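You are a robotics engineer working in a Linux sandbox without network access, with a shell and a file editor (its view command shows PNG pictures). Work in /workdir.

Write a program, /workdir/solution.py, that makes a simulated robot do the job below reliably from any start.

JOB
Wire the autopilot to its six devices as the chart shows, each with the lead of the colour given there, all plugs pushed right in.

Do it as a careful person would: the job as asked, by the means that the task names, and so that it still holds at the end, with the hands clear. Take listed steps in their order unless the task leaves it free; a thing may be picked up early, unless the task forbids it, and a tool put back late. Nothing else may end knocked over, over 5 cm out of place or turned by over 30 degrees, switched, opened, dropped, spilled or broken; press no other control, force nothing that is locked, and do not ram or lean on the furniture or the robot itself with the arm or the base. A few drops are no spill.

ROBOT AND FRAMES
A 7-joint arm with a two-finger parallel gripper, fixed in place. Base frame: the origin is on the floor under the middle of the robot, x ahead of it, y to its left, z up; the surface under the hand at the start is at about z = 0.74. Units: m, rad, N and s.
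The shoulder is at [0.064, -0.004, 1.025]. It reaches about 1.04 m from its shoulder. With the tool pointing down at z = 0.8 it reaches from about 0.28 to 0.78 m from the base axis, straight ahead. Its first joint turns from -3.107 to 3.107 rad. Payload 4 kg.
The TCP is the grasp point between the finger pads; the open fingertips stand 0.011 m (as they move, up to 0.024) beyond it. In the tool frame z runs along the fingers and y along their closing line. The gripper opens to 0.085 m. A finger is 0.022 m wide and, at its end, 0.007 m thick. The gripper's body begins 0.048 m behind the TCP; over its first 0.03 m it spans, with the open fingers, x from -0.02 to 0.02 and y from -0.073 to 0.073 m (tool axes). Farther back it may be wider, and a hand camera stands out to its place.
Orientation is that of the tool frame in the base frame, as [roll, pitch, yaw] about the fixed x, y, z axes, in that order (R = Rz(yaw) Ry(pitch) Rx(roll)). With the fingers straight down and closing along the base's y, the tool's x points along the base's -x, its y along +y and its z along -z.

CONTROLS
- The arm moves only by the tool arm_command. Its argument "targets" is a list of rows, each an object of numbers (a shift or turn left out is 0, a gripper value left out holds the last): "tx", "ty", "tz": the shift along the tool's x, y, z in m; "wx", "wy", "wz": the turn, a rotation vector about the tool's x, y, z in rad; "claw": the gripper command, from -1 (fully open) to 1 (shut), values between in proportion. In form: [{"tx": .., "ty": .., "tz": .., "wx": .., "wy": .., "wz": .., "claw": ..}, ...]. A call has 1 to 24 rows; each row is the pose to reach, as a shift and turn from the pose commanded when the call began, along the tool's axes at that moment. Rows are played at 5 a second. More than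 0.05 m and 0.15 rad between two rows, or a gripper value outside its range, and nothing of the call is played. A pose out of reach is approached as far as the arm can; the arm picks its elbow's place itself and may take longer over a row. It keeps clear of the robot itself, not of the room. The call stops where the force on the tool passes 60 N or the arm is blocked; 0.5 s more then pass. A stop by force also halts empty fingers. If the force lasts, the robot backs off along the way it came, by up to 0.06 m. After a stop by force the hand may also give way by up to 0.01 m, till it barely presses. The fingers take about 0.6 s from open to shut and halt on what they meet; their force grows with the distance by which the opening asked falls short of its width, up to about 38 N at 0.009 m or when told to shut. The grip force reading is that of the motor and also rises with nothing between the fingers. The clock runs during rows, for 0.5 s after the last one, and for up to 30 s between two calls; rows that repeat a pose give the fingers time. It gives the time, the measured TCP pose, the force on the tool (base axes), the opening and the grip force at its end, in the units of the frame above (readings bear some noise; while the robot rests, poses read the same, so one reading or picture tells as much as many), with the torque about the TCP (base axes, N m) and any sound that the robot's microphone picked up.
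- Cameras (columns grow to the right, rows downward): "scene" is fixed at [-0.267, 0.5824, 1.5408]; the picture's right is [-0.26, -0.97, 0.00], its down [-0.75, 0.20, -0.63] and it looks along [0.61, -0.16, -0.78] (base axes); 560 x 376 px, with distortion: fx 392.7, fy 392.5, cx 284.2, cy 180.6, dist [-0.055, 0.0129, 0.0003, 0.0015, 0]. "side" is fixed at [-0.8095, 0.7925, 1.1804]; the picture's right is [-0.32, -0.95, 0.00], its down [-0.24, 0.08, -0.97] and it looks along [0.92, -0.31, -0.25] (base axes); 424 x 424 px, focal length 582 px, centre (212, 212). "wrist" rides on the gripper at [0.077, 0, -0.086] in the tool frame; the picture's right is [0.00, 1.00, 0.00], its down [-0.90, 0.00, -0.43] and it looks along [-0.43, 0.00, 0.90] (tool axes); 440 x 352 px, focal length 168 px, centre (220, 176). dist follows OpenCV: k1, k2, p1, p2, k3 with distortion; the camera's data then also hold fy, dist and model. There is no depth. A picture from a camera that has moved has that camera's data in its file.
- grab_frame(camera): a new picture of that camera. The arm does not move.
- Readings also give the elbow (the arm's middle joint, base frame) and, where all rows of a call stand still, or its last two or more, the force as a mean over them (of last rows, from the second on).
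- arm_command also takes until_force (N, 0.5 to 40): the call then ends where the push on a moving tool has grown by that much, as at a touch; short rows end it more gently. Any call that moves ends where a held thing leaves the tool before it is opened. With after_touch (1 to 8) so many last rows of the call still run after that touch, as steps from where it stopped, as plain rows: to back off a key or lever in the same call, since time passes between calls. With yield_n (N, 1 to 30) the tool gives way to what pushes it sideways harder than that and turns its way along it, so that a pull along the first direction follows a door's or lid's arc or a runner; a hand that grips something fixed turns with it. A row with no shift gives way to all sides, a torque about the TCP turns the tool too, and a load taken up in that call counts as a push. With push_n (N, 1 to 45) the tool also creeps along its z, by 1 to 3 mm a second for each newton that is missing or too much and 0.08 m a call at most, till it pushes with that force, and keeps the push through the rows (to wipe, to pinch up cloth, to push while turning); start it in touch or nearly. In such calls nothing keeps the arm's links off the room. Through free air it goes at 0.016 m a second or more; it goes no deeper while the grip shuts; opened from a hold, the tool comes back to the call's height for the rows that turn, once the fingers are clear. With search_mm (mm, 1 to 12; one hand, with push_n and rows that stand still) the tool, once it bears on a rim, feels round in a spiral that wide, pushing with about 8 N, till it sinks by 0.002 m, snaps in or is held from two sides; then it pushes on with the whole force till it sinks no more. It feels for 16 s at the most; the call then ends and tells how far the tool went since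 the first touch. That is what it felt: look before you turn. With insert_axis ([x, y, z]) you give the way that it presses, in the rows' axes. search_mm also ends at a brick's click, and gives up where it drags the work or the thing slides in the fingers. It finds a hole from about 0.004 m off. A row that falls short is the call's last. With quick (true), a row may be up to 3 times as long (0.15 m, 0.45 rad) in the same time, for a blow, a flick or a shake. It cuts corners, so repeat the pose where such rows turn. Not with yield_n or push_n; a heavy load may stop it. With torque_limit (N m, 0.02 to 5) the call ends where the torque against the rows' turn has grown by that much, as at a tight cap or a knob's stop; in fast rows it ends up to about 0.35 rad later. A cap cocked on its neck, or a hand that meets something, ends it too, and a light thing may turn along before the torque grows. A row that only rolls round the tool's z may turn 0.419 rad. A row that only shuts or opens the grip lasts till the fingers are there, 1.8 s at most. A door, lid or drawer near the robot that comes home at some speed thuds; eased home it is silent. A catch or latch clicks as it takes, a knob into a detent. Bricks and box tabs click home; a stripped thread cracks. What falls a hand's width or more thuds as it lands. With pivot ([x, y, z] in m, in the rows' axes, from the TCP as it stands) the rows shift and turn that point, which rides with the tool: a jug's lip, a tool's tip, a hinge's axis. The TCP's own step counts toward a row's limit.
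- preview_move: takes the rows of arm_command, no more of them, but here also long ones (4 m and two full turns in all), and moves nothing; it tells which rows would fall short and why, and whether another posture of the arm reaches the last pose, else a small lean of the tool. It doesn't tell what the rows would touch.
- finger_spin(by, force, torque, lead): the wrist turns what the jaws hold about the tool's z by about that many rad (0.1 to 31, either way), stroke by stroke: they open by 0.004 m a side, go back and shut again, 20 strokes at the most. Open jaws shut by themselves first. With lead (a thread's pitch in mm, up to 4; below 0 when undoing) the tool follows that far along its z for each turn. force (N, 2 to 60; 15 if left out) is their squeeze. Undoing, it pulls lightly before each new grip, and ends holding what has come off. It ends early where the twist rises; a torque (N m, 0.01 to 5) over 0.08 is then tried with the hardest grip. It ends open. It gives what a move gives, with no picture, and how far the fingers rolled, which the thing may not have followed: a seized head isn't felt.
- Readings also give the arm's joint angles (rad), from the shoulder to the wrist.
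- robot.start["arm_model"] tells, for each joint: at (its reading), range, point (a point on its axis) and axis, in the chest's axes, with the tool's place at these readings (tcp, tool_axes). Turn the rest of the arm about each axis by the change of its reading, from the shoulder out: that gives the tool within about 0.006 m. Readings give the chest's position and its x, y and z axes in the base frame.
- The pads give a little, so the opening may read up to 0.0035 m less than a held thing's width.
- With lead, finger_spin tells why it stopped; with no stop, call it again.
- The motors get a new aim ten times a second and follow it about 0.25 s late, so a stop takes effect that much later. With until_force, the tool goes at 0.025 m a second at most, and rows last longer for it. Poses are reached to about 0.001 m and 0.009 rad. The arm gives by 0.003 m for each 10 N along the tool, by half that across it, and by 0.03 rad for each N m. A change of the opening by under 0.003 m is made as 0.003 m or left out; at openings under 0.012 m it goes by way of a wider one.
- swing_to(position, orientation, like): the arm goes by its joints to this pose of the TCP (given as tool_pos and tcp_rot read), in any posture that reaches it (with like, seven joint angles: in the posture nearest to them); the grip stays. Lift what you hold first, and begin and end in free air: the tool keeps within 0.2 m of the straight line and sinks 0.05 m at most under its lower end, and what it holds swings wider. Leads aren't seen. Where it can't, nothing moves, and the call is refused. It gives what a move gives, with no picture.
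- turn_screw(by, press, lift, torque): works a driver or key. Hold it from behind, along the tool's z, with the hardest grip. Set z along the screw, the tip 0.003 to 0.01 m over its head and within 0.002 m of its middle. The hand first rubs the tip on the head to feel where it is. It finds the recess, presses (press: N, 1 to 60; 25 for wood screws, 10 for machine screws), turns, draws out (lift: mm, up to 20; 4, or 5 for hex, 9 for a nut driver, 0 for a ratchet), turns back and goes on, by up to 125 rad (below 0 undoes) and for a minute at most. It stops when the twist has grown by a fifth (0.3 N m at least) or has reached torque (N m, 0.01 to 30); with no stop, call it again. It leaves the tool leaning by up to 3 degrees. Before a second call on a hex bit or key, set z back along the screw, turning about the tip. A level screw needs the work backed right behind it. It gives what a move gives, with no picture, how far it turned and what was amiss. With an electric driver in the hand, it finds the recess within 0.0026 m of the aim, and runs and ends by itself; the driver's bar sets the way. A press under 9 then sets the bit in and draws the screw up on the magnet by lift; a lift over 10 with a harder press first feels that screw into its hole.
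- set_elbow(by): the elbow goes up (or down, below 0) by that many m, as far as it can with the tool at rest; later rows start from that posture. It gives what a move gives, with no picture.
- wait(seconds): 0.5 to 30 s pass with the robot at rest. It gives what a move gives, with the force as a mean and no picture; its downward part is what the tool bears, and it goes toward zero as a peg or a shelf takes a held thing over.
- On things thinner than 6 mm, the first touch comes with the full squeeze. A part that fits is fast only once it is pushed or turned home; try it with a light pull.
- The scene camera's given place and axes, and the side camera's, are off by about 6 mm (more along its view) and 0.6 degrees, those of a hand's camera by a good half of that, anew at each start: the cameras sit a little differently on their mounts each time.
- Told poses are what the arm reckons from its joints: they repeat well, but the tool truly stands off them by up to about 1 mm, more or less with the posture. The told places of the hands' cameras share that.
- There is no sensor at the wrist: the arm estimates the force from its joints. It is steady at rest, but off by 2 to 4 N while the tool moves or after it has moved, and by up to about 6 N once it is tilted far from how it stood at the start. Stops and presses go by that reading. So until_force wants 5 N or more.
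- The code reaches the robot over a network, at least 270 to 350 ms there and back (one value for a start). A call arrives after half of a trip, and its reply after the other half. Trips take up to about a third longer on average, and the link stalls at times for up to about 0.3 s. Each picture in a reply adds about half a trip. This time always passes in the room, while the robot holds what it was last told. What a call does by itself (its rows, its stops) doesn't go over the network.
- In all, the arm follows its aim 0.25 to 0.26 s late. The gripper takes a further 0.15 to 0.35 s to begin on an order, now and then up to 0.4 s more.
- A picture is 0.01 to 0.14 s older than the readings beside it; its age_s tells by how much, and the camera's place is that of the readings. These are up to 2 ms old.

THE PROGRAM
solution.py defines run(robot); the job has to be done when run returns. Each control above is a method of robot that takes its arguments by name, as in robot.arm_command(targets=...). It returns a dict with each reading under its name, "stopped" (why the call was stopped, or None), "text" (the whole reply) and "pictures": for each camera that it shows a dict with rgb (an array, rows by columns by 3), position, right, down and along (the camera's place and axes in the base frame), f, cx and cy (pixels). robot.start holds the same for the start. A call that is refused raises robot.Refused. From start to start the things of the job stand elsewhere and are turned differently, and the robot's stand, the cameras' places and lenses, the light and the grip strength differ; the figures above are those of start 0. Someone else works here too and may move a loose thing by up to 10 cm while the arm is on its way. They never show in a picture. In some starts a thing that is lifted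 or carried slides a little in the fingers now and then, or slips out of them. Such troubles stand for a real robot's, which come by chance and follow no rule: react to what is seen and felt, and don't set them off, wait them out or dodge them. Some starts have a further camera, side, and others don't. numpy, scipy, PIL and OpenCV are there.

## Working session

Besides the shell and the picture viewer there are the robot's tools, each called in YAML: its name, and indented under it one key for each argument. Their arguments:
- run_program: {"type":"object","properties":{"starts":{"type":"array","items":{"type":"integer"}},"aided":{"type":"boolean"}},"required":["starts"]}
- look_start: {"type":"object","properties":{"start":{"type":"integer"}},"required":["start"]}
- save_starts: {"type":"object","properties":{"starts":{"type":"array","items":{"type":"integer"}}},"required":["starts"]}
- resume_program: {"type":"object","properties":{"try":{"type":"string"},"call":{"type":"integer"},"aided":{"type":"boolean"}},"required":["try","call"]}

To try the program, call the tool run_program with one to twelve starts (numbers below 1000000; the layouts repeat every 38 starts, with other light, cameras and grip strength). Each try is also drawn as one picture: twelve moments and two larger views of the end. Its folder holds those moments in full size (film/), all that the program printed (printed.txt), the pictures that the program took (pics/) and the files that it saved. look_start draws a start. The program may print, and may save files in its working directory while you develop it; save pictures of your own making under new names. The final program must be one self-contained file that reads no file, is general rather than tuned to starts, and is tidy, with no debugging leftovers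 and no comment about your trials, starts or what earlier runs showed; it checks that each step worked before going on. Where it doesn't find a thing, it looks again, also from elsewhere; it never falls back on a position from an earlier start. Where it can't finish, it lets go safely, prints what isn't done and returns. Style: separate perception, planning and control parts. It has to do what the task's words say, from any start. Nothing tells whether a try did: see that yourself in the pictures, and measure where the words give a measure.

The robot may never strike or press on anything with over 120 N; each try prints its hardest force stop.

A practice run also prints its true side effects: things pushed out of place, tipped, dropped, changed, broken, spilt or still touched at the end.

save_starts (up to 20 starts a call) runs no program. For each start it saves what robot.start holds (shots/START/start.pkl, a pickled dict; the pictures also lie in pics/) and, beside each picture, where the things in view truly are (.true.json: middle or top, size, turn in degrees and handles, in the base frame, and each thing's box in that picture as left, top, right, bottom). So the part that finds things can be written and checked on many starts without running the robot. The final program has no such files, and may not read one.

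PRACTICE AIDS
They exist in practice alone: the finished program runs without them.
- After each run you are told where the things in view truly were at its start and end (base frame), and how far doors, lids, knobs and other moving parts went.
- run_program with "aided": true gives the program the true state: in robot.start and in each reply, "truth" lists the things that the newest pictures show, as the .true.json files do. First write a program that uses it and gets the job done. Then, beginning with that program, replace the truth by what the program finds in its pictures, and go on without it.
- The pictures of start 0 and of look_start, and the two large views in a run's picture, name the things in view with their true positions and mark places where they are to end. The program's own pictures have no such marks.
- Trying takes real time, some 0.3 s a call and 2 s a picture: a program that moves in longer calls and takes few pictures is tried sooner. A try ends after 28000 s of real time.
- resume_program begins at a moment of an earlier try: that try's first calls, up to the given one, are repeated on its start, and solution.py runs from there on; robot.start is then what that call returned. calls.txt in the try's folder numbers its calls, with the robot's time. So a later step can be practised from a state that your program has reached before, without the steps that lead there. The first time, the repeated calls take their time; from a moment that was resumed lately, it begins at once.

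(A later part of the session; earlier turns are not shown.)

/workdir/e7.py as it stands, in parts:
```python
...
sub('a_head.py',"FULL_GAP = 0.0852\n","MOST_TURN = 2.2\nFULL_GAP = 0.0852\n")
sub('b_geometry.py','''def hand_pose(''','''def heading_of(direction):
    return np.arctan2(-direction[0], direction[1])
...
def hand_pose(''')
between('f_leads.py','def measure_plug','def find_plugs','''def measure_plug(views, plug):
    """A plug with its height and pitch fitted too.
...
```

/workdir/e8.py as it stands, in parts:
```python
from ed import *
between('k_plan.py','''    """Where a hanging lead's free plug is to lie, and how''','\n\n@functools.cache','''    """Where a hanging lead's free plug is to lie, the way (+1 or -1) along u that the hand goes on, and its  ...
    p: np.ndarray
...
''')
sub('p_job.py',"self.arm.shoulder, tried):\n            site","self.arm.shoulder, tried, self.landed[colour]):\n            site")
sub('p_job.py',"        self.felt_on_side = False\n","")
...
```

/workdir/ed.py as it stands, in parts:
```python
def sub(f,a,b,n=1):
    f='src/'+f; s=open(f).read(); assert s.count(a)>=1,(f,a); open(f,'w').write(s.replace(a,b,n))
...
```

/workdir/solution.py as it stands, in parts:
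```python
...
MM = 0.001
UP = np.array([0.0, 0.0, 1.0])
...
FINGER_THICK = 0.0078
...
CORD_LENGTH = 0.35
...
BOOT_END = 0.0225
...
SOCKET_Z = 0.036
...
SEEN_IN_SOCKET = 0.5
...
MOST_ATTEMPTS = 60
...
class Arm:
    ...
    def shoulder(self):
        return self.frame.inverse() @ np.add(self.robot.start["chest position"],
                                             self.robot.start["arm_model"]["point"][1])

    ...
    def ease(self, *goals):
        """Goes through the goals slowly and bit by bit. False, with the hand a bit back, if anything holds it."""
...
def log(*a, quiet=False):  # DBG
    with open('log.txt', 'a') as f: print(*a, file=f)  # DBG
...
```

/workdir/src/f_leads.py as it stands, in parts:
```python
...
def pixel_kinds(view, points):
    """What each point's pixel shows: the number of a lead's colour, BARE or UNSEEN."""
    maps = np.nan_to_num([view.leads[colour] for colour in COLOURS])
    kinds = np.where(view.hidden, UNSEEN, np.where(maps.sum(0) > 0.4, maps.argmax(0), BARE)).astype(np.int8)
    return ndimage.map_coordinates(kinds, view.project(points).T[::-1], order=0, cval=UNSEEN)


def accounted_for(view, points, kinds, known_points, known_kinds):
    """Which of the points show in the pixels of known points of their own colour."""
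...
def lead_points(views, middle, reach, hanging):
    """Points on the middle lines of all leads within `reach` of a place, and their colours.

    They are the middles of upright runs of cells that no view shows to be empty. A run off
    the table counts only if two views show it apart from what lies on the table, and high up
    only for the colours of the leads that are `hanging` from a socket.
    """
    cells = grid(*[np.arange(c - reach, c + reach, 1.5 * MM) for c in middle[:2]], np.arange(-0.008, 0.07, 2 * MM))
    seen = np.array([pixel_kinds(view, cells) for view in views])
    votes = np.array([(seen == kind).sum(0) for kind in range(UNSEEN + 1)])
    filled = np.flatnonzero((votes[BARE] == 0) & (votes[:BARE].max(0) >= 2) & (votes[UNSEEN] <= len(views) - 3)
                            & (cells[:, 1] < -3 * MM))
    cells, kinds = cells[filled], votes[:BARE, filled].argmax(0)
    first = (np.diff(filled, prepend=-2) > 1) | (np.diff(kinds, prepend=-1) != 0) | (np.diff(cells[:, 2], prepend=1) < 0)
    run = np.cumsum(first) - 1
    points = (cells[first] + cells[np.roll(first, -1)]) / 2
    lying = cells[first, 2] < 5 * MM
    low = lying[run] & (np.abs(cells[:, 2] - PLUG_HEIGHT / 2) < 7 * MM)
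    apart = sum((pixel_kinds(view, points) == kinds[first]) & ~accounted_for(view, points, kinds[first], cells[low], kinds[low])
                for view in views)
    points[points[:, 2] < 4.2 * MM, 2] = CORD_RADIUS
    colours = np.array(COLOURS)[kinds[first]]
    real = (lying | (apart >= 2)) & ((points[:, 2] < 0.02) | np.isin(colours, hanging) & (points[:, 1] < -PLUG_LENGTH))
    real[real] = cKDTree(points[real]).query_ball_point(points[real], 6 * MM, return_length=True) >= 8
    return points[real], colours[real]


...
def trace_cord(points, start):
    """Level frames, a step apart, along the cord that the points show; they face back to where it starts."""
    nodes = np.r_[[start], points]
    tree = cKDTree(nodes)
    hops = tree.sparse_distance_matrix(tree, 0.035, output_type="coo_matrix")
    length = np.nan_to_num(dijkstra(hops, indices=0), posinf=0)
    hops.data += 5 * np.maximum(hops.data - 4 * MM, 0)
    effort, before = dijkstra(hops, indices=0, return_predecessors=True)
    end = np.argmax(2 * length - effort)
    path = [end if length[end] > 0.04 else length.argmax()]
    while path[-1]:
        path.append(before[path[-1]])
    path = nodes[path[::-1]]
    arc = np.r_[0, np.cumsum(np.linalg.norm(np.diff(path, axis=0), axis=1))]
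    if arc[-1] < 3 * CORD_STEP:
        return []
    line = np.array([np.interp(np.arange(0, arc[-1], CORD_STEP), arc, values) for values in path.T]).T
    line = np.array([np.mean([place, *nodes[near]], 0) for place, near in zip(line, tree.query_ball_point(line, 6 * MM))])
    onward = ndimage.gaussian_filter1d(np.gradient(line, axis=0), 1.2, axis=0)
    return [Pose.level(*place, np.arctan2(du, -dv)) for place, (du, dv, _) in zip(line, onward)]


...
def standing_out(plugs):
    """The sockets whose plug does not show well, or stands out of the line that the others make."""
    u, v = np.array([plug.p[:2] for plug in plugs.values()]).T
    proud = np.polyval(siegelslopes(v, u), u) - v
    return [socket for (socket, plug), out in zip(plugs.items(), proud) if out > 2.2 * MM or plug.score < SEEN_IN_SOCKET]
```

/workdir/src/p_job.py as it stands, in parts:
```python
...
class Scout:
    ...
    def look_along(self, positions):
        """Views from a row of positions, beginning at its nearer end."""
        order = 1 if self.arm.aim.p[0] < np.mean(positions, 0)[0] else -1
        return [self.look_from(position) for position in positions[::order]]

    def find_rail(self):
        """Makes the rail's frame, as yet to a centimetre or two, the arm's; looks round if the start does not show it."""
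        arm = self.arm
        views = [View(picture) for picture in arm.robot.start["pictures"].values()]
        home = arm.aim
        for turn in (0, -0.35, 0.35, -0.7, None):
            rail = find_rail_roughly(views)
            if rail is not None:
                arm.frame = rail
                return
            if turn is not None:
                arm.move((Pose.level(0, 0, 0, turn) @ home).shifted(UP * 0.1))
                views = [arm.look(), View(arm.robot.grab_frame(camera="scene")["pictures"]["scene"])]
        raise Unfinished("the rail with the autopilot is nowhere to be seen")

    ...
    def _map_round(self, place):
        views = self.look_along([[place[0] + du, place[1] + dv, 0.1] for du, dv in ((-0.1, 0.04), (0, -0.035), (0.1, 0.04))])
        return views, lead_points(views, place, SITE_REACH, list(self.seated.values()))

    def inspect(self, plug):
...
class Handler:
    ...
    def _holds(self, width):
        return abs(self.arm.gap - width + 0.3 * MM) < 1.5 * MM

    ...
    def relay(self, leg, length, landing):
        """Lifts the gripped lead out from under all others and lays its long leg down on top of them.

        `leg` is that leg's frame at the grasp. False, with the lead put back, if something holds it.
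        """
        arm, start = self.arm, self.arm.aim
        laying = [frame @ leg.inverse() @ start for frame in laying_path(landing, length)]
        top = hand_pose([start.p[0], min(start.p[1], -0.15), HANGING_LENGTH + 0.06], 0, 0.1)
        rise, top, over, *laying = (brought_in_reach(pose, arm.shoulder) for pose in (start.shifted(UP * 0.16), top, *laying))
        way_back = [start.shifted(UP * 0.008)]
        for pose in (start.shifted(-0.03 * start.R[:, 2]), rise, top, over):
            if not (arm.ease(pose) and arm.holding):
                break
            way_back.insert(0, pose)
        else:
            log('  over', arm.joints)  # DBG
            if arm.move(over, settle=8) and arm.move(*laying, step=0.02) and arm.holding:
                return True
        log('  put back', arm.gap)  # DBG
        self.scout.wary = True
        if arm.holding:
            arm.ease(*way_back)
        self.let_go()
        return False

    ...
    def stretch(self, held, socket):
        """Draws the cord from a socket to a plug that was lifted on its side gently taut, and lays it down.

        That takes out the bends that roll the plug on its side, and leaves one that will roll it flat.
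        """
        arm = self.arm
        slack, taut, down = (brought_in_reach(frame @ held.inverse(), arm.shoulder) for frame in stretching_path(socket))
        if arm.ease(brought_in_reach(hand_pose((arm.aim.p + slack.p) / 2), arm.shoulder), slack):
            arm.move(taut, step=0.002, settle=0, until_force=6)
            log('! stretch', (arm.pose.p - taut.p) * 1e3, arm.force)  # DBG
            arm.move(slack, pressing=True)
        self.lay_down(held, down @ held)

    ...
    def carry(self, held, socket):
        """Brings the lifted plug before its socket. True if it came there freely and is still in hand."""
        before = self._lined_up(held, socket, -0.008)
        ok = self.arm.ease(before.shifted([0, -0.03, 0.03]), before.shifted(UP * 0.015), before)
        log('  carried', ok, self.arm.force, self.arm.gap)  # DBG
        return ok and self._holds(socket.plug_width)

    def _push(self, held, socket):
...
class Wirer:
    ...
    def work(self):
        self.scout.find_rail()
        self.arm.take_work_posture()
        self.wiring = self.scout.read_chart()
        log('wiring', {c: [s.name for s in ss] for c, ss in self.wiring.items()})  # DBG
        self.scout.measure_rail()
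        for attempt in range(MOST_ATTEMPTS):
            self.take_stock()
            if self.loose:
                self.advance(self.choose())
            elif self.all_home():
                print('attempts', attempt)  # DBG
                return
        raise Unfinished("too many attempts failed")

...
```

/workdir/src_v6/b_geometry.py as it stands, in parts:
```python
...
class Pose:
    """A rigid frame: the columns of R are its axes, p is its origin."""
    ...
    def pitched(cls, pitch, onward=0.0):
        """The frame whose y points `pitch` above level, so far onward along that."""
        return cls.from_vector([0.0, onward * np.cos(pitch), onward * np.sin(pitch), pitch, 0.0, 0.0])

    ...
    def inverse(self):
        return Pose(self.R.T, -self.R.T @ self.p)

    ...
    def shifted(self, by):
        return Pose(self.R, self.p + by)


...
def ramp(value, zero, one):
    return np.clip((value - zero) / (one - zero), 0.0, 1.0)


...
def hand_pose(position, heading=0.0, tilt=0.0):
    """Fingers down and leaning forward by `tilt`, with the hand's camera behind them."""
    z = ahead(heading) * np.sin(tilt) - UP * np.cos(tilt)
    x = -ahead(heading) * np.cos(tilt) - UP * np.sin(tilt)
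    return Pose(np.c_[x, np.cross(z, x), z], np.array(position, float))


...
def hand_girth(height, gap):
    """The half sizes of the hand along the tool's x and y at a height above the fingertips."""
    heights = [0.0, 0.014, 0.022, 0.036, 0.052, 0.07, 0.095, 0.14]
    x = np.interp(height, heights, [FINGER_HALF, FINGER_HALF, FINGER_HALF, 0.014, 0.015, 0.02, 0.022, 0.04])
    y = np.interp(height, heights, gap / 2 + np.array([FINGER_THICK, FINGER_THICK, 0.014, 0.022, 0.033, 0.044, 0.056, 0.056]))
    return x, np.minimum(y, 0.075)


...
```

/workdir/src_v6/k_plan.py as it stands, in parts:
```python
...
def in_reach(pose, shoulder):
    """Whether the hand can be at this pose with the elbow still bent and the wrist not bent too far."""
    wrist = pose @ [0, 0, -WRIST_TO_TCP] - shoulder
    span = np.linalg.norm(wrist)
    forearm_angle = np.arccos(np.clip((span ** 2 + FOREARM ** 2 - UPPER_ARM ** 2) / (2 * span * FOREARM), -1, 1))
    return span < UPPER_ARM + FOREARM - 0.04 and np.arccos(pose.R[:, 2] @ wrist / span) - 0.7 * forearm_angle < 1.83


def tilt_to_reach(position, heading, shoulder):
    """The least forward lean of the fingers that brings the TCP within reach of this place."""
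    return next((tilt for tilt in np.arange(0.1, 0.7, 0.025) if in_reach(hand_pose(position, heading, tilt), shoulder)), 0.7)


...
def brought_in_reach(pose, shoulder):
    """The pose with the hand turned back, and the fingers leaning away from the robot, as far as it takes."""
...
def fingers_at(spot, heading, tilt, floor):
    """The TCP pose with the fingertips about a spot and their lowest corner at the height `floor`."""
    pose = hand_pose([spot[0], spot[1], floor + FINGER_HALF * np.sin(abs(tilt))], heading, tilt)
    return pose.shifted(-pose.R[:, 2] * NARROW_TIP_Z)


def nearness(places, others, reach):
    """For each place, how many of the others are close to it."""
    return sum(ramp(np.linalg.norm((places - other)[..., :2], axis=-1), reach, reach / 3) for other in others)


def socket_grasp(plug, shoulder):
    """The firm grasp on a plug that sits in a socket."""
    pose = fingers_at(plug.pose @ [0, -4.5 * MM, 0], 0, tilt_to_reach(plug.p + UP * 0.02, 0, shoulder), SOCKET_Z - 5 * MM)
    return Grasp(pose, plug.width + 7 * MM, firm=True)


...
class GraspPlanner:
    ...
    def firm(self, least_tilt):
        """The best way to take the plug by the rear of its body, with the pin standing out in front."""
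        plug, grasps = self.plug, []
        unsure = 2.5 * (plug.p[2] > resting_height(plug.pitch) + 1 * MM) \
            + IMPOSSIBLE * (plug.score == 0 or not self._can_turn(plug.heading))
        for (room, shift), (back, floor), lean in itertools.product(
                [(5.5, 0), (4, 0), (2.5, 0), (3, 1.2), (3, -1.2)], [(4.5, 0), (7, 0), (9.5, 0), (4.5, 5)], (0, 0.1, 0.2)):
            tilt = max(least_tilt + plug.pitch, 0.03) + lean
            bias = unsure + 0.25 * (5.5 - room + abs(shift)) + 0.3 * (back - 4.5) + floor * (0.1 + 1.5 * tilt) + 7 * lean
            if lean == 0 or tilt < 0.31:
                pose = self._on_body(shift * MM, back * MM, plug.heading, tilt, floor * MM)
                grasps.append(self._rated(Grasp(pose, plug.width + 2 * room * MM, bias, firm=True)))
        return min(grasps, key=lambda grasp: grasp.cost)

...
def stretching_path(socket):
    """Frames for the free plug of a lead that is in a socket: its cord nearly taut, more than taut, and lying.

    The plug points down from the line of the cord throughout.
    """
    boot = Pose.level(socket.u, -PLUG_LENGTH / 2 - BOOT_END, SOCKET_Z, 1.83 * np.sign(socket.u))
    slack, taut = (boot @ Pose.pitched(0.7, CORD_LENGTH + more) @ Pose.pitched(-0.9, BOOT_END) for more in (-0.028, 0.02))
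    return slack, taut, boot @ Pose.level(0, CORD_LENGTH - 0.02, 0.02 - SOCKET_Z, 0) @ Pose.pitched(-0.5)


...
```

```bash
cd /workdir && cat ed.py && cp -r src src_v7 && cat > tidy.py <<'EOF'
from ed import sub
sub('b_geometry.py',
"""    y = np.interp(height, heights, gap / 2 + np.array([FINGER_THICK, FINGER_THICK, 0.014, 0.022, 0.033, 0.044, 0.056, 0.056]))
""",
"""    y = gap / 2 + np.interp(height, heights, [FINGER_THICK, FINGER_THICK, 0.014, 0.022, 0.033, 0.044, 0.056, 0.056])
""")
sub('f_leads.py',
"""    first = (np.diff(filled, prepend=-2) > 1) | (np.diff(kinds, prepend=-1) != 0) | (np.diff(cells[:, 2], prepend=1) < 0)
""",
"""    first = (np.diff(filled, prepend=-2) > 1) | (np.diff(kinds, prepend=-1) != 0) \\
        | (np.diff(cells[:, 2], prepend=1) < 0)
""")
sub('f_leads.py',
"""    apart = sum((pixel_kinds(view, points) == kinds[first]) & ~accounted_for(view, points, kinds[first], cells[low], kinds[low])
                for view in views)
""",
"""    apart = sum((pixel_kinds(view, points) == kinds[first])
                & ~accounted_for(view, points, kinds[first], cells[low], kinds[low]) for view in views)
""")
sub('f_leads.py',
"""    line = np.array([np.mean([place, *nodes[near]], 0) for place, near in zip(line, tree.query_ball_point(line, 6 * MM))])
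""",
"""    line = np.array([np.mean([place, *nodes[near]], 0)
                     for place, near in zip(line, tree.query_ball_point(line, 6 * MM))])
""")
sub('f_leads.py',
"""    return [socket for (socket, plug), out in zip(plugs.items(), proud) if out > 2.2 * MM or plug.score < SEEN_IN_SOCKET]
""",
"""    return [socket for (socket, plug), out in zip(plugs.items(), proud)
            if out > 2.2 * MM or plug.score < SEEN_IN_SOCKET]
""")
sub('k_plan.py',
"""    return next((tilt for tilt in np.arange(0.1, 0.7, 0.025) if in_reach(hand_pose(position, heading, tilt), shoulder)), 0.7)
""",
"""    tilts = np.arange(0.1, 0.7, 0.025)
    return next((tilt for tilt in tilts if in_reach(hand_pose(position, heading, tilt), shoulder)), 0.7)
""")
sub('k_plan.py',
"""    pose = fingers_at(plug.pose @ [0, -4.5 * MM, 0], 0, tilt_to_reach(plug.p + UP * 0.02, 0, shoulder), SOCKET_Z - 5 * MM)
""",
"""    tilt = tilt_to_reach(plug.p + UP * 0.02, 0, shoulder)
    pose = fingers_at(plug.pose @ [0, -4.5 * MM, 0], 0, tilt, SOCKET_Z - 5 * MM)
""")
sub('k_plan.py',
"""                [(5.5, 0), (4, 0), (2.5, 0), (3, 1.2), (3, -1.2)], [(4.5, 0), (7, 0), (9.5, 0), (4.5, 5)], (0, 0.1, 0.2)):
            tilt = max(least_tilt + plug.pitch, 0.03) + lean
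            bias = unsure + 0.25 * (5.5 - room + abs(shift)) + 0.3 * (back - 4.5) + floor * (0.1 + 1.5 * tilt) + 7 * lean
""",
"""                [(5.5, 0), (4, 0), (2.5, 0), (3, 1.2), (3, -1.2)],
                [(4.5, 0), (7, 0), (9.5, 0), (4.5, 5)], (0, 0.1, 0.2)):
            tilt = max(least_tilt + plug.pitch, 0.03) + lean
            bias = unsure + 0.25 * (5.5 - room + abs(shift)) + 0.3 * (back - 4.5) + floor * (0.1 + 1.5 * tilt) \\
                + 7 * lean
""")
sub('k_plan.py',
"""        + 8 * ramp(span, 0.28, 0.36) + 4 * ramp(span, 0.25, 0.12) + 8 * ramp(onward, 0.15, -0.02) + ramp(v, -0.16, -0.1) \\
        + 2 * ramp(np.hypot(u - shoulder[0], v - shoulder[1]), 0.5, 0.65) + nearness(spots, tried, 0.04)
""",
"""        + 8 * ramp(span, 0.28, 0.36) + 4 * ramp(span, 0.25, 0.12) + 8 * ramp(onward, 0.15, -0.02) \\
        + ramp(v, -0.16, -0.1) + 2 * ramp(np.hypot(u - shoulder[0], v - shoulder[1]), 0.5, 0.65) \\
        + nearness(spots, tried, 0.04)
""")
sub('k_plan.py',
"""    slack, taut = (boot @ Pose.pitched(0.7, CORD_LENGTH + more) @ Pose.pitched(-0.9, BOOT_END) for more in (-0.028, 0.02))
""",
"""    slack, taut = (boot @ Pose.pitched(0.7, CORD_LENGTH + more) @ Pose.pitched(-0.9, BOOT_END)
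                   for more in (-0.028, 0.02))
""")
sub('p_job.py',
'''"""Makes the rail's frame, as yet to a centimetre or two, the arm's; looks round if the start does not show it."""''',
'''"""Makes the rail's rough frame the arm's; looks round if the first pictures do not show the rail."""''')
sub('p_job.py',
"""        views = self.look_along([[place[0] + du, place[1] + dv, 0.1] for du, dv in ((-0.1, 0.04), (0, -0.035), (0.1, 0.04))])
""",
"""        views = self.look_along([[place[0] + du, place[1] + dv, 0.1]
                                 for du, dv in ((-0.1, 0.04), (0, -0.035), (0.1, 0.04))])
""")
sub('p_job.py',
"""        rise, top, over, *laying = (brought_in_reach(pose, arm.shoulder) for pose in (start.shifted(UP * 0.16), top, *laying))
""",
"""        rise, top, over, *laying = (brought_in_reach(pose, arm.shoulder)
                                    for pose in (start.shifted(UP * 0.16), top, *laying))
""")
sub('p_job.py',
"""        slack, taut, down = (brought_in_reach(frame @ held.inverse(), arm.shoulder) for frame in stretching_path(socket))
""",
"""        slack, taut, down = (brought_in_reach(frame @ held.inverse(), arm.shoulder)
                             for frame in stretching_path(socket))
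""")
sub('p_job.py', "for attempt in range(MOST_ATTEMPTS):", "for _ in range(MOST_ATTEMPTS):")
sub('p_job.py', "print('attempts', attempt)", "print('attempts', _)")
sub('p_job.py',
"""        ok = self.arm.ease(before.shifted([0, -0.03, 0.03]), before.shifted(UP * 0.015), before)
        log('  carried', ok, self.arm.force, self.arm.gap)  # DBG
        return ok and self._holds(socket.plug_width)
""",
"""        arrived = self.arm.ease(before.shifted([0, -0.03, 0.03]), before.shifted(UP * 0.015), before)
        log('  carried', arrived, self.arm.force, self.arm.gap)  # DBG
        return arrived and self._holds(socket.plug_width)
""")
EOF
python3 tidy.py && cat > fin.sh <<'EOF'
#!/bin/bash
cat src/[a-y]_*.py | grep -v '# DBG$' > solution.py
python3 chk.py; python3 -c "import solution"; awk 'length>120{print FNR": "$0}' solution.py; wc -l solution.py
EOF
chmod +x fin.sh && ./fin.sh; grep -n 'print\|log(\|dump(\|open(\|truth' solution.py; python3 -m pyflakes solution.py 2>&1 | head; grep -c . runs/032_*/log.txt; grep -h 'lag\|stop None\|cannot reach' runs/032_*/log.txt | head -30
```

```text
def sub(f,a,b,n=1):
    f='src/'+f; s=open(f).read(); assert s.count(a)>=1,(f,a); open(f,'w').write(s.replace(a,b,n))
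def between(f,a,b,new):
    f='src/'+f; s=open(f).read(); i=s.index(a); j=s.index(b,i) if b else len(s); open(f,'w').write(s[:i]+new+s[j:])
undefined set()
unused set()
attrs? set()
1800 solution.py
273:        return sum(np.log(0.03 + np.mean([view.sample(m[paint], placed(points, spots)).mean(-1)
428:        fit = np.log(ndimage.maximum_filter(likeness, 5) + 0.03)
1799:        print(f"Not done: {trouble}. Still without a plug: {', '.join(missing) or 'none'}.")
python3.13: No module named pyflakes
runs/032_start12/log.txt:80
runs/032_start17/log.txt:85
runs/032_start26/log.txt:91
runs/032_start27/log.txt:87
runs/032_start32/log.txt:95
```

run_program:
  starts: [115,117,119,120,121,122,125,127,128,129,130,132]

```text
start 115: the program ran to its end; ended at 1314 s after 691 calls; force stops 0; side effects: none; picture: runs/033_start115/film.png
truly, at the start (base frame, m): blue lead middle [0.214, 0.525, 0.743]; blue plug middle [0.325, 0.558, 0.746], turned -62.0 degrees; blue plug middle [0.305, 0.595, 0.746], turned -62.0 degrees; yellow lead middle [0.415, 0.327, 0.742]; yellow plug middle [0.518, 0.378, 0.746], turned -53.0 degrees; yellow plug middle [0.493, 0.411, 0.746], turned -53.0 degrees; white lead middle [0.129, 0.521, 0.742]; white plug middle [0.244, 0.529, 0.746], turned -75.0 degrees; white plug middle [0.234, 0.57, 0.746], turned -75.0 degrees; green lead middle [0.534, 0.091, 0.742]; green plug middle [0.596, 0.187, 0.746], turned -43.0 degrees; green plug middle [0.627, 0.159, 0.746], turned -43.0 degrees; orange lead middle [0.313, 0.342, 0.742]; orange plug middle [0.355, 0.45, 0.746], turned -32.0 degrees; orange plug middle [0.391, 0.427, 0.746], turned -32.0 degrees; red lead middle [0.474, 0.179, 0.742]
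truly, at the end (base frame, m): blue lead middle [0.275, 0.52, 0.756]; blue plug middle [0.415, 0.521, 0.776], turned -46.0 degrees; blue plug middle [0.277, 0.659, 0.776], turned -44.0 degrees; yellow lead middle [0.323, 0.472, 0.758]; yellow plug middle [0.463, 0.473, 0.776], turned -44.0 degrees; yellow plug middle [0.323, 0.613, 0.776], turned -45.0 degrees; white lead middle [0.354, 0.434, 0.755]; white plug middle [0.487, 0.449, 0.776], turned -45.0 degrees; white plug middle [0.369, 0.567, 0.776], turned -45.0 degrees; green lead middle [0.44, 0.356, 0.761]; green plug middle [0.439, 0.497, 0.776], turned -45.0 degrees; green plug middle [0.581, 0.355, 0.776], turned -45.0 degrees; orange lead middle [0.521, 0.273, 0.769]; orange plug middle [0.535, 0.401, 0.776], turned -45.0 degrees; orange plug middle [0.627, 0.309, 0.776], turned 135.0 degrees; red lead middle [0.53, 0.289, 0.764]

start 117: the program ran to its end; ended at 1238 s after 686 calls; force stops 0; side effects: none; picture: runs/033_start117/film.png
truly, at the start (base frame, m): blue lead middle [0.314, 0.317, 0.742]; blue plug middle [0.406, 0.387, 0.746], turned -42.0 degrees; blue plug middle [0.374, 0.415, 0.746], turned -42.0 degrees; yellow lead middle [0.513, 0.245, 0.742]; yellow plug middle [0.611, 0.305, 0.746], turned -48.0 degrees; yellow plug middle [0.583, 0.337, 0.746], turned -48.0 degrees; white lead middle [0.213, 0.444, 0.742]; white plug middle [0.324, 0.478, 0.746], turned -63.0 degrees; white plug middle [0.305, 0.515, 0.746], turned -63.0 degrees; green lead middle [0.593, 0.059, 0.742]; green plug middle [0.693, 0.115, 0.746], turned -72.0 degrees; green plug middle [0.706, 0.075, 0.746], turned -72.0 degrees; orange lead middle [0.44, 0.262, 0.742]; orange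 plug middle [0.476, 0.372, 0.746], turned -28.0 degrees; orange plug middle [0.513, 0.352, 0.746], turned -28.0 degrees; red lead middle [0.555, 0.161, 0.742]
truly, at the end (base frame, m): blue lead middle [0.392, 0.418, 0.763]; blue plug middle [0.383, 0.553, 0.776], turned -44.0 degrees; blue plug middle [0.521, 0.415, 0.776], turned 134.0 degrees; yellow lead middle [0.44, 0.381, 0.77]; yellow plug middle [0.429, 0.506, 0.776], turned -43.0 degrees; yellow plug middle [0.569, 0.367, 0.776], turned 135.0 degrees; white lead middle [0.457, 0.33, 0.768]; white plug middle [0.593, 0.343, 0.776], turned -45.0 degrees; white plug middle [0.475, 0.461, 0.776], turned -45.0 degrees; green lead middle [0.549, 0.248, 0.757]; green plug middle [0.545, 0.391, 0.776], turned -45.0 degrees; green plug middle [0.687, 0.249, 0.776], turned -45.0 degrees; orange lead middle [0.625, 0.213, 0.769]; orange plug middle [0.733, 0.203, 0.776], turned -45.0 degrees; orange plug middle [0.641, 0.295, 0.776], turned 135.0 degrees; red lead middle [0.632, 0.172, 0.756]

start 119: the program ran to its end; ended at 1174 s after 650 calls; force stops 0; side effects: none; picture: runs/033_start119/film.png
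truly, at the start (base frame, m): blue lead middle [0.375, 0.19, 0.742]; blue plug middle [0.468, 0.124, 0.746], turned -115.0 degrees; blue plug middle [0.486, 0.162, 0.746], turned -115.0 degrees; yellow lead middle [0.374, -0.038, 0.742]; yellow plug middle [0.481, -0.081, 0.746], turned -101.0 degrees; yellow plug middle [0.489, -0.04, 0.746], turned -101.0 degrees; white lead middle [0.382, 0.351, 0.742]; white plug middle [0.473, 0.28, 0.746], turned -117.0 degrees; white plug middle [0.492, 0.317, 0.746], turned -117.0 degrees; green lead middle [0.383, -0.324, 0.742]; green plug middle [0.483, -0.268, 0.746], turned -71.0 degrees; green plug middle [0.496, -0.308, 0.746], turned -71.0 degrees; orange lead middle [0.43, 0.061, 0.742]; orange plug middle [0.543, 0.082, 0.746], turned -90.0 degrees; orange plug middle [0.543, 0.04, 0.746], turned -90.0 degrees; red lead middle [0.367, -0.124, 0.742]
truly, at the end (base frame, m): blue lead middle [0.471, 0.174, 0.767]; blue plug middle [0.562, 0.27, 0.776], turned 91.0 degrees; blue plug middle [0.562, 0.075, 0.776], turned -91.0 degrees; yellow lead middle [0.469, 0.104, 0.767]; yellow plug middle [0.562, 0.007, 0.776], turned -90.0 degrees; yellow plug middle [0.562, 0.205, 0.776], turned 90.0 degrees; white lead middle [0.456, 0.052, 0.765]; white plug middle [0.562, -0.027, 0.776], turned -90.0 degrees; white plug middle [0.562, 0.14, 0.776], turned -90.0 degrees; green lead middle [0.477, -0.053, 0.764]; green plug middle [0.562, -0.16, 0.776], turned -90.0 degrees; green plug middle [0.562, 0.041, 0.776], turned 91.0 degrees; orange lead middle [0.455, -0.161, 0.754]; orange plug middle [0.562, -0.095, 0.776], turned -90.0 degrees; orange plug middle [0.562, -0.225, 0.776], turned -90.0 degrees; red lead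 middle [0.467, -0.176, 0.761]

start 120: the program ran to its end; ended at 1817 s after 987 calls; force stops 0; side effects: none; picture: runs/033_start120/film.png
truly, at the start (base frame, m): blue lead middle [0.18, 0.471, 0.744]; blue plug middle [0.281, 0.527, 0.746], turned -51.0 degrees; blue plug middle [0.254, 0.559, 0.747], turned -51.0 degrees; yellow lead middle [0.342, 0.327, 0.742]; yellow plug middle [0.419, 0.412, 0.746], turned -31.0 degrees; yellow plug middle [0.383, 0.434, 0.746], turned -31.0 degrees; white lead middle [0.171, 0.513, 0.742]; white plug middle [0.245, 0.609, 0.746], turned -27.0 degrees; white plug middle [0.201, 0.618, 0.746], turned -34.0 degrees; green lead middle [0.513, 0.2, 0.742]; green plug middle [0.604, 0.269, 0.746], turned -64.0 degrees; green plug middle [0.623, 0.232, 0.746], turned -64.0 degrees; orange lead middle [0.327, 0.43, 0.742]; orange plug middle [0.399, 0.51, 0.746], turned -38.0 degrees; orange plug middle [0.432, 0.484, 0.746], turned -38.0 degrees; red lead middle [0.45, 0.279, 0.742]
truly, at the end (base frame, m): blue lead middle [0.248, 0.558, 0.763]; blue plug middle [0.242, 0.694, 0.776], turned -44.0 degrees; blue plug middle [0.379, 0.557, 0.776], turned 134.0 degrees; yellow lead middle [0.288, 0.506, 0.758]; yellow plug middle [0.427, 0.509, 0.776], turned -46.0 degrees; yellow plug middle [0.288, 0.648, 0.776], turned -44.0 degrees; white lead middle [0.351, 0.458, 0.765]; white plug middle [0.334, 0.603, 0.776], turned -45.0 degrees; white plug middle [0.452, 0.485, 0.776], turned 85.0 degrees; green lead middle [0.405, 0.391, 0.756]; green plug middle [0.404, 0.532, 0.776], turned -44.0 degrees; green plug middle [0.546, 0.39, 0.776], turned -46.0 degrees; orange lead middle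 [0.496, 0.378, 0.754]; orange plug middle [0.592, 0.345, 0.776], turned -45.0 degrees; orange plug middle [0.5, 0.436, 0.776], turned -45.0 degrees; red lead middle [0.492, 0.342, 0.77]

start 121: the program ran to its end; ended at 1367 s after 740 calls; force stops 0; side effects: none; picture: runs/033_start121/film.png
truly, at the start (base frame, m): blue lead middle [0.364, 0.289, 0.742]; blue plug middle [0.478, 0.303, 0.746], turned -73.0 degrees; blue plug middle [0.465, 0.343, 0.746], turned -73.0 degrees; yellow lead middle [0.402, 0.158, 0.742]; yellow plug middle [0.5, 0.097, 0.746], turned -111.0 degrees; yellow plug middle [0.515, 0.136, 0.746], turned -108.0 degrees; white lead middle [0.35, 0.427, 0.742]; white plug middle [0.462, 0.396, 0.746], turned -95.0 degrees; white plug middle [0.465, 0.438, 0.746], turned -95.0 degrees; green lead middle [0.328, -0.066, 0.742]; green plug middle [0.439, -0.093, 0.746], turned -114.0 degrees; green plug middle [0.422, -0.132, 0.746], turned -114.0 degrees; orange lead middle [0.38, 0.226, 0.744]; orange plug middle [0.495, 0.245, 0.746], turned -85.0 degrees; orange plug middle [0.491, 0.205, 0.746], turned -90.0 degrees; red lead middle [0.374, 0.031, 0.742]
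truly, at the end (base frame, m): blue lead middle [0.475, 0.312, 0.768]; blue plug middle [0.562, 0.42, 0.776], turned -89.0 degrees; blue plug middle [0.562, 0.225, 0.776], turned 90.0 degrees; yellow lead middle [0.471, 0.277, 0.761]; yellow plug middle [0.562, 0.157, 0.776], turned -90.0 degrees; yellow plug middle [0.562, 0.355, 0.776], turned 91.0 degrees; white lead middle [0.465, 0.211, 0.771]; white plug middle [0.562, 0.29, 0.776], turned 90.0 degrees; white plug middle [0.562, 0.123, 0.776], turned -90.0 degrees; green lead middle [0.48, 0.085, 0.762]; green plug middle [0.562, -0.01, 0.776], turned 90.0 degrees; green plug middle [0.562, 0.191, 0.776], turned -90.0 degrees; orange lead middle [0.454, -0.007, 0.758]; orange plug middle [0.562, 0.055, 0.776], turned -90.0 degrees; orange plug middle [0.562, -0.075, 0.776], turned -90.0 degrees; red lead middle [0.468, -0.026, 0.756]

start 122: the program ran to its end; ended at 2232 s after 1263 calls; force stops 0; side effects: none; picture: runs/033_start122/film.png
truly, at the start (base frame, m): blue lead middle [0.123, 0.479, 0.744]; blue plug middle [0.227, 0.527, 0.746], turned -56.0 degrees; blue plug middle [0.204, 0.562, 0.746], turned -54.0 degrees; yellow lead middle [0.27, 0.449, 0.742]; yellow plug middle [0.386, 0.445, 0.746], turned -81.0 degrees; yellow plug middle [0.379, 0.487, 0.746], turned -81.0 degrees; white lead middle [0.104, 0.538, 0.742]; white plug middle [0.159, 0.64, 0.746], turned -22.0 degrees; white plug middle [0.12, 0.653, 0.746], turned -16.0 degrees; green lead middle [0.563, 0.195, 0.742]; green plug middle [0.576, 0.309, 0.746], turned -17.0 degrees; green plug middle [0.616, 0.296, 0.746], turned -17.0 degrees; orange lead middle [0.228, 0.512, 0.744]; orange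 plug middle [0.292, 0.606, 0.746], turned -44.0 degrees; orange plug middle [0.322, 0.577, 0.746], turned -44.0 degrees; red lead middle [0.369, 0.246, 0.742]
truly, at the end (base frame, m): blue lead middle [0.217, 0.602, 0.76]; blue plug middle [0.206, 0.73, 0.776], turned -44.0 degrees; blue plug middle [0.344, 0.592, 0.776], turned 134.0 degrees; yellow lead middle [0.284, 0.609, 0.771]; yellow plug middle [0.392, 0.544, 0.776], turned 135.0 degrees; yellow plug middle [0.252, 0.684, 0.776], turned -45.0 degrees; white lead middle [0.282, 0.504, 0.758]; white plug middle [0.416, 0.519, 0.776], turned -45.0 degrees; white plug middle [0.298, 0.638, 0.776], turned -45.0 degrees; green lead middle [0.389, 0.439, 0.762]; green plug middle [0.51, 0.426, 0.776], turned 135.0 degrees; green plug middle [0.368, 0.568, 0.776], turned -44.0 degrees; orange lead middle [0.425, 0.417, 0.782]; orange plug middle [0.464, 0.471, 0.776], turned -44.0 degrees; orange plug middle [0.556, 0.38, 0.776], turned -46.0 degrees; red lead middle [0.454, 0.349, 0.758]

start 125: the program ran to its end; ended at 1561 s after 878 calls; force stops 0; side effects: none; picture: runs/033_start125/film.png
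truly, at the start (base frame, m): blue lead middle [0.124, 0.515, 0.742]; blue plug middle [0.211, 0.59, 0.746], turned -38.0 degrees; blue plug middle [0.178, 0.616, 0.746], turned -39.0 degrees; yellow lead middle [0.222, 0.384, 0.744]; yellow plug middle [0.334, 0.414, 0.746], turned -61.0 degrees; yellow plug middle [0.315, 0.451, 0.747], turned -66.0 degrees; white lead middle [-0.015, 0.623, 0.742]; white plug middle [0.092, 0.668, 0.746], turned -57.0 degrees; white plug middle [0.069, 0.703, 0.746], turned -57.0 degrees; green lead middle [0.373, 0.157, 0.742]; green plug middle [0.437, 0.252, 0.746], turned -45.0 degrees; green plug middle [0.467, 0.223, 0.746], turned -45.0 degrees; orange lead middle [0.22, 0.403, 0.744]; orange plug middle [0.226, 0.517, 0.746], turned -19.0 degrees; orange plug middle [0.268, 0.509, 0.746], turned -12.0 degrees; red lead middle [0.34, 0.298, 0.742]
truly, at the end (base frame, m): blue lead middle [0.135, 0.59, 0.754]; blue plug middle [0.273, 0.592, 0.776], turned -45.0 degrees; blue plug middle [0.136, 0.73, 0.776], turned -45.0 degrees; yellow lead middle [0.262, 0.574, 0.8]; yellow plug middle [0.181, 0.683, 0.776], turned -41.0 degrees; yellow plug middle [0.321, 0.543, 0.776], turned 135.0 degrees; white lead middle [0.211, 0.506, 0.758]; white plug middle [0.346, 0.52, 0.776], turned -45.0 degrees; white plug middle [0.228, 0.638, 0.776], turned -45.0 degrees; green lead middle [0.3, 0.424, 0.761]; green plug middle [0.297, 0.568, 0.776], turned -45.0 degrees; green plug middle [0.44, 0.426, 0.776], turned -45.0 degrees; orange lead middle [0.375, 0.382, 0.76]; orange plug middle [0.394, 0.472, 0.776], turned -50.0 degrees; orange plug middle [0.485, 0.379, 0.777], turned -134.0 degrees; red lead middle [0.384, 0.349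, 0.755]

start 127: the program ran to its end; ended at 1259 s after 700 calls; force stops 0; side effects: none; picture: runs/033_start127/film.png
truly, at the start (base frame, m): blue lead middle [0.417, 0.12, 0.742]; blue plug middle [0.525, 0.08, 0.746], turned -100.0 degrees; blue plug middle [0.532, 0.122, 0.746], turned -100.0 degrees; yellow lead middle [0.412, -0.099, 0.742]; yellow plug middle [0.518, -0.144, 0.746], turned -102.0 degrees; yellow plug middle [0.527, -0.103, 0.746], turned -102.0 degrees; white lead middle [0.344, 0.252, 0.742]; white plug middle [0.431, 0.176, 0.746], turned -120.0 degrees; white plug middle [0.452, 0.212, 0.746], turned -120.0 degrees; green lead middle [0.407, -0.321, 0.742]; green plug middle [0.52, -0.343, 0.746], turned -112.0 degrees; green plug middle [0.505, -0.382, 0.746], turned -112.0 degrees; orange lead middle [0.418, 0.009, 0.742]; orange plug middle [0.532, -0.009, 0.746], turned -109.0 degrees; orange plug middle [0.518, -0.048, 0.746], turned -109.0 degrees; red lead middle [0.382, -0.239, 0.742]
truly, at the end (base frame, m): blue lead middle [0.463, 0.122, 0.755]; blue plug middle [0.562, 0.025, 0.776], turned -91.0 degrees; blue plug middle [0.562, 0.22, 0.776], turned -89.0 degrees; yellow lead middle [0.469, 0.05, 0.766]; yellow plug middle [0.562, 0.155, 0.776], turned -89.0 degrees; yellow plug middle [0.562, -0.043, 0.776], turned 90.0 degrees; white lead middle [0.456, 0.014, 0.766]; white plug middle [0.562, -0.077, 0.776], turned -90.0 degrees; white plug middle [0.562, 0.09, 0.776], turned -90.0 degrees; green lead middle [0.475, -0.107, 0.769]; green plug middle [0.562, -0.21, 0.776], turned -91.0 degrees; green plug middle [0.561, -0.009, 0.775], turned 91.0 degrees; orange lead middle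 [0.476, -0.2, 0.77]; orange plug middle [0.562, -0.275, 0.776], turned -90.0 degrees; orange plug middle [0.562, -0.145, 0.776], turned 90.0 degrees; red lead middle [0.477, -0.222, 0.768]

start 128: the program ran to its end; ended at 2190 s after 1199 calls; force stops 0; side effects: none; picture: runs/033_start128/film.png
truly, at the start (base frame, m): blue lead middle [0.117, 0.438, 0.742]; blue plug middle [0.232, 0.445, 0.746], turned -76.0 degrees; blue plug middle [0.222, 0.486, 0.746], turned -76.0 degrees; yellow lead middle [0.279, 0.305, 0.742]; yellow plug middle [0.377, 0.367, 0.746], turned -47.0 degrees; yellow plug middle [0.348, 0.398, 0.746], turned -47.0 degrees; white lead middle [0.121, 0.537, 0.742]; white plug middle [0.221, 0.595, 0.746], turned -49.0 degrees; white plug middle [0.194, 0.627, 0.746], turned -49.0 degrees; green lead middle [0.557, 0.128, 0.742]; green plug middle [0.585, 0.239, 0.746], turned -25.0 degrees; green plug middle [0.623, 0.222, 0.746], turned -25.0 degrees; orange lead middle [0.337, 0.428, 0.742]; orange plug middle [0.387, 0.434, 0.746], turned -14.0 degrees; orange plug middle [0.428, 0.424, 0.746], turned -14.0 degrees; red lead middle [0.341, 0.2, 0.742]
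truly, at the end (base frame, m): blue lead middle [0.234, 0.514, 0.755]; blue plug middle [0.206, 0.659, 0.775], turned 136.0 degrees; blue plug middle [0.344, 0.521, 0.776], turned 136.0 degrees; yellow lead middle [0.252, 0.474, 0.759]; yellow plug middle [0.252, 0.613, 0.776], turned 137.0 degrees; yellow plug middle [0.392, 0.473, 0.776], turned 135.0 degrees; white lead middle [0.282, 0.436, 0.754]; white plug middle [0.417, 0.449, 0.776], turned -45.0 degrees; white plug middle [0.298, 0.567, 0.776], turned -45.0 degrees; green lead middle [0.379, 0.362, 0.768]; green plug middle [0.51, 0.355, 0.776], turned 135.0 degrees; green plug middle [0.368, 0.497, 0.776], turned -45.0 degrees; orange lead middle [0.427, 0.337, 0.774]; orange plug middle [0.465, 0.401, 0.776], turned -44.0 degrees; orange plug middle [0.557, 0.309, 0.776], turned -45.0 degrees; red lead middle [0.446, 0.312, 0.778]

start 129: the program ran to its end; ended at 1415 s after 756 calls; force stops 0; side effects: none; picture: runs/033_start129/film.png
truly, at the start (base frame, m): blue lead middle [0.218, 0.432, 0.742]; blue plug middle [0.319, 0.489, 0.746], turned -50.0 degrees; blue plug middle [0.292, 0.521, 0.746], turned -50.0 degrees; yellow lead middle [0.386, 0.305, 0.742]; yellow plug middle [0.492, 0.348, 0.746], turned -57.0 degrees; yellow plug middle [0.473, 0.379, 0.746], turned -56.0 degrees; white lead middle [0.101, 0.47, 0.742]; white plug middle [0.186, 0.549, 0.746], turned -37.0 degrees; white plug middle [0.152, 0.574, 0.746], turned -37.0 degrees; green lead middle [0.55, 0.142, 0.742]; green plug middle [0.645, 0.207, 0.746], turned -66.0 degrees; green plug middle [0.661, 0.169, 0.746], turned -66.0 degrees; orange lead middle [0.349, 0.327, 0.744]; orange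 plug middle [0.4, 0.427, 0.746], turned -35.0 degrees; orange plug middle [0.425, 0.415, 0.746], turned -34.0 degrees; red lead middle [0.347, 0.209, 0.742]
truly, at the end (base frame, m): blue lead middle [0.238, 0.486, 0.756]; blue plug middle [0.379, 0.486, 0.776], turned -46.0 degrees; blue plug middle [0.242, 0.624, 0.776], turned -45.0 degrees; yellow lead middle [0.296, 0.45, 0.768]; yellow plug middle [0.288, 0.578, 0.776], turned 135.0 degrees; yellow plug middle [0.428, 0.438, 0.776], turned -45.0 degrees; white lead middle [0.321, 0.404, 0.77]; white plug middle [0.334, 0.532, 0.776], turned 135.0 degrees; white plug middle [0.451, 0.413, 0.776], turned -45.0 degrees; green lead middle [0.409, 0.331, 0.767]; green plug middle [0.545, 0.32, 0.776], turned -48.0 degrees; green plug middle [0.403, 0.462, 0.776], turned 135.0 degrees; orange lead middle [0.476, 0.24, 0.761]; orange plug middle [0.5, 0.366, 0.776], turned -45.0 degrees; orange plug middle [0.592, 0.274, 0.776], turned -45.0 degrees; red lead middle [0.49, 0.242, 0.756]

start 130: the program ran to its end; ended at 1699 s after 901 calls; force stops 0; side effects: none; picture: runs/033_start130/film.png
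truly, at the start (base frame, m): blue lead middle [0.241, 0.267, 0.742]; blue plug middle [0.301, 0.366, 0.746], turned -21.0 degrees; blue plug middle [0.261, 0.381, 0.746], turned -21.0 degrees; yellow lead middle [0.409, 0.189, 0.742]; yellow plug middle [0.487, 0.274, 0.746], turned -32.0 degrees; yellow plug middle [0.451, 0.296, 0.746], turned -32.0 degrees; white lead middle [0.106, 0.432, 0.742]; white plug middle [0.218, 0.461, 0.746], turned -65.0 degrees; white plug middle [0.2, 0.499, 0.746], turned -65.0 degrees; green lead middle [0.59, 0.012, 0.742]; green plug middle [0.616, 0.123, 0.746], turned -24.0 degrees; green plug middle [0.655, 0.106, 0.746], turned -24.0 degrees; orange lead middle [0.324, 0.343, 0.747]; orange plug middle [0.423, 0.398, 0.746], turned -71.0 degrees; orange plug middle [0.437, 0.358, 0.746], turned -71.0 degrees; red lead middle [0.519, 0.136, 0.742]
truly, at the end (base frame, m): blue lead middle [0.289, 0.442, 0.766]; blue plug middle [0.414, 0.451, 0.776], turned -47.0 degrees; blue plug middle [0.276, 0.588, 0.776], turned 135.0 degrees; yellow lead middle [0.322, 0.402, 0.755]; yellow plug middle [0.462, 0.402, 0.776], turned -45.0 degrees; yellow plug middle [0.323, 0.542, 0.776], turned -45.0 degrees; white lead middle [0.353, 0.365, 0.755]; white plug middle [0.487, 0.378, 0.776], turned -46.0 degrees; white plug middle [0.369, 0.496, 0.776], turned -45.0 degrees; green lead middle [0.449, 0.291, 0.769]; green plug middle [0.581, 0.284, 0.776], turned -45.0 degrees; green plug middle [0.439, 0.426, 0.776], turned 135.0 degrees; orange lead middle [0.495, 0.224, 0.757]; orange plug middle [0.535, 0.33, 0.776], turned 102.0 degrees; orange plug middle [0.627, 0.239, 0.776], turned -45.0 degrees; red lead middle [0.525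, 0.208, 0.756]

start 132: the program ran to its end; ended at 1204 s after 649 calls; force stops 0; side effects: none; picture: runs/033_start132/film.png
truly, at the start (base frame, m): blue lead middle [0.49, 0.081, 0.742]; blue plug middle [0.604, 0.091, 0.746], turned -74.0 degrees; blue plug middle [0.593, 0.132, 0.746], turned -74.0 degrees; yellow lead middle [0.489, -0.207, 0.743]; yellow plug middle [0.602, -0.174, 0.746], turned -61.0 degrees; yellow plug middle [0.57, -0.124, 0.746], turned -57.0 degrees; white lead middle [0.545, 0.276, 0.742]; white plug middle [0.631, 0.199, 0.746], turned -121.0 degrees; white plug middle [0.653, 0.235, 0.746], turned -121.0 degrees; green lead middle [0.504, -0.287, 0.745]; green plug middle [0.616, -0.333, 0.746], turned -118.0 degrees; green plug middle [0.584, -0.361, 0.746], turned -118.0 degrees; orange lead middle [0.533, -0.072, 0.742]; orange plug middle [0.643, -0.037, 0.746], turned -82.0 degrees; orange plug middle [0.649, -0.078, 0.746], turned -82.0 degrees; red lead middle [0.52, -0.252, 0.744]
truly, at the end (base frame, m): blue lead middle [0.57, 0.125, 0.768]; blue plug middle [0.662, 0.22, 0.776], turned 90.0 degrees; blue plug middle [0.662, 0.025, 0.776], turned -91.0 degrees; yellow lead middle [0.573, 0.051, 0.759]; yellow plug middle [0.662, 0.155, 0.776], turned 90.0 degrees; yellow plug middle [0.662, -0.043, 0.776], turned 90.0 degrees; white lead middle [0.58, 0.014, 0.761]; white plug middle [0.662, 0.09, 0.776], turned -90.0 degrees; white plug middle [0.662, -0.077, 0.776], turned 89.0 degrees; green lead middle [0.562, -0.113, 0.77]; green plug middle [0.662, -0.009, 0.776], turned -90.0 degrees; green plug middle [0.662, -0.21, 0.776], turned -90.0 degrees; orange lead middle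 [0.57, -0.19, 0.768]; orange plug middle [0.662, -0.275, 0.776], turned -90.0 degrees; orange plug middle [0.662, -0.145, 0.776], turned 90.0 degrees; red lead middle [0.578, -0.22, 0.768]
```

```bash
cd /workdir; for d in runs/033_*; do echo "$d: printed=[$(cat $d/printed.txt)]"; done; ls runs/033_start115; ls runs/033_start115/film; ls runs/033_start115/pics | tail -8; tail -12 runs/033_start115/calls.txt | cut -c1-220; cmp <(cat src/[a-y]_*.py | grep -v '# DBG$') solution.py && echo same
```

```text
runs/033_start115: printed=[]
runs/033_start117: printed=[]
runs/033_start119: printed=[]
runs/033_start120: printed=[]
runs/033_start121: printed=[]
runs/033_start122: printed=[]
runs/033_start125: printed=[]
runs/033_start127: printed=[]
runs/033_start128: printed=[]
runs/033_start129: printed=[]
runs/033_start130: printed=[]
runs/033_start132: printed=[]
calls.txt
film
film.png
pics
printed.txt
solution.py
00_0s.png
01_44s.png
02_95s.png
03_139s.png
04_224s.png
05_309s.png
06_477s.png
07_655s.png
08_810s.png
09_949s.png
10_1170s.png
11_1314s.png
745_wrist.json
745_wrist.png
747_wrist.json
747_wrist.png
749_wrist.json
749_wrist.png
751_wrist.json
751_wrist.png
680 1298.0 s grab_frame
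681 1300.6 s arm_command
682 1301.0 s grab_frame
683 1303.3 s arm_command
684 1303.7 s grab_frame
685 1306.1 s arm_command
686 1306.5 s grab_frame
687 1308.7 s arm_command
688 1309.1 s grab_frame
689 1311.3 s arm_command
690 1311.7 s grab_frame
691 1313.8 s arm_command
same
```

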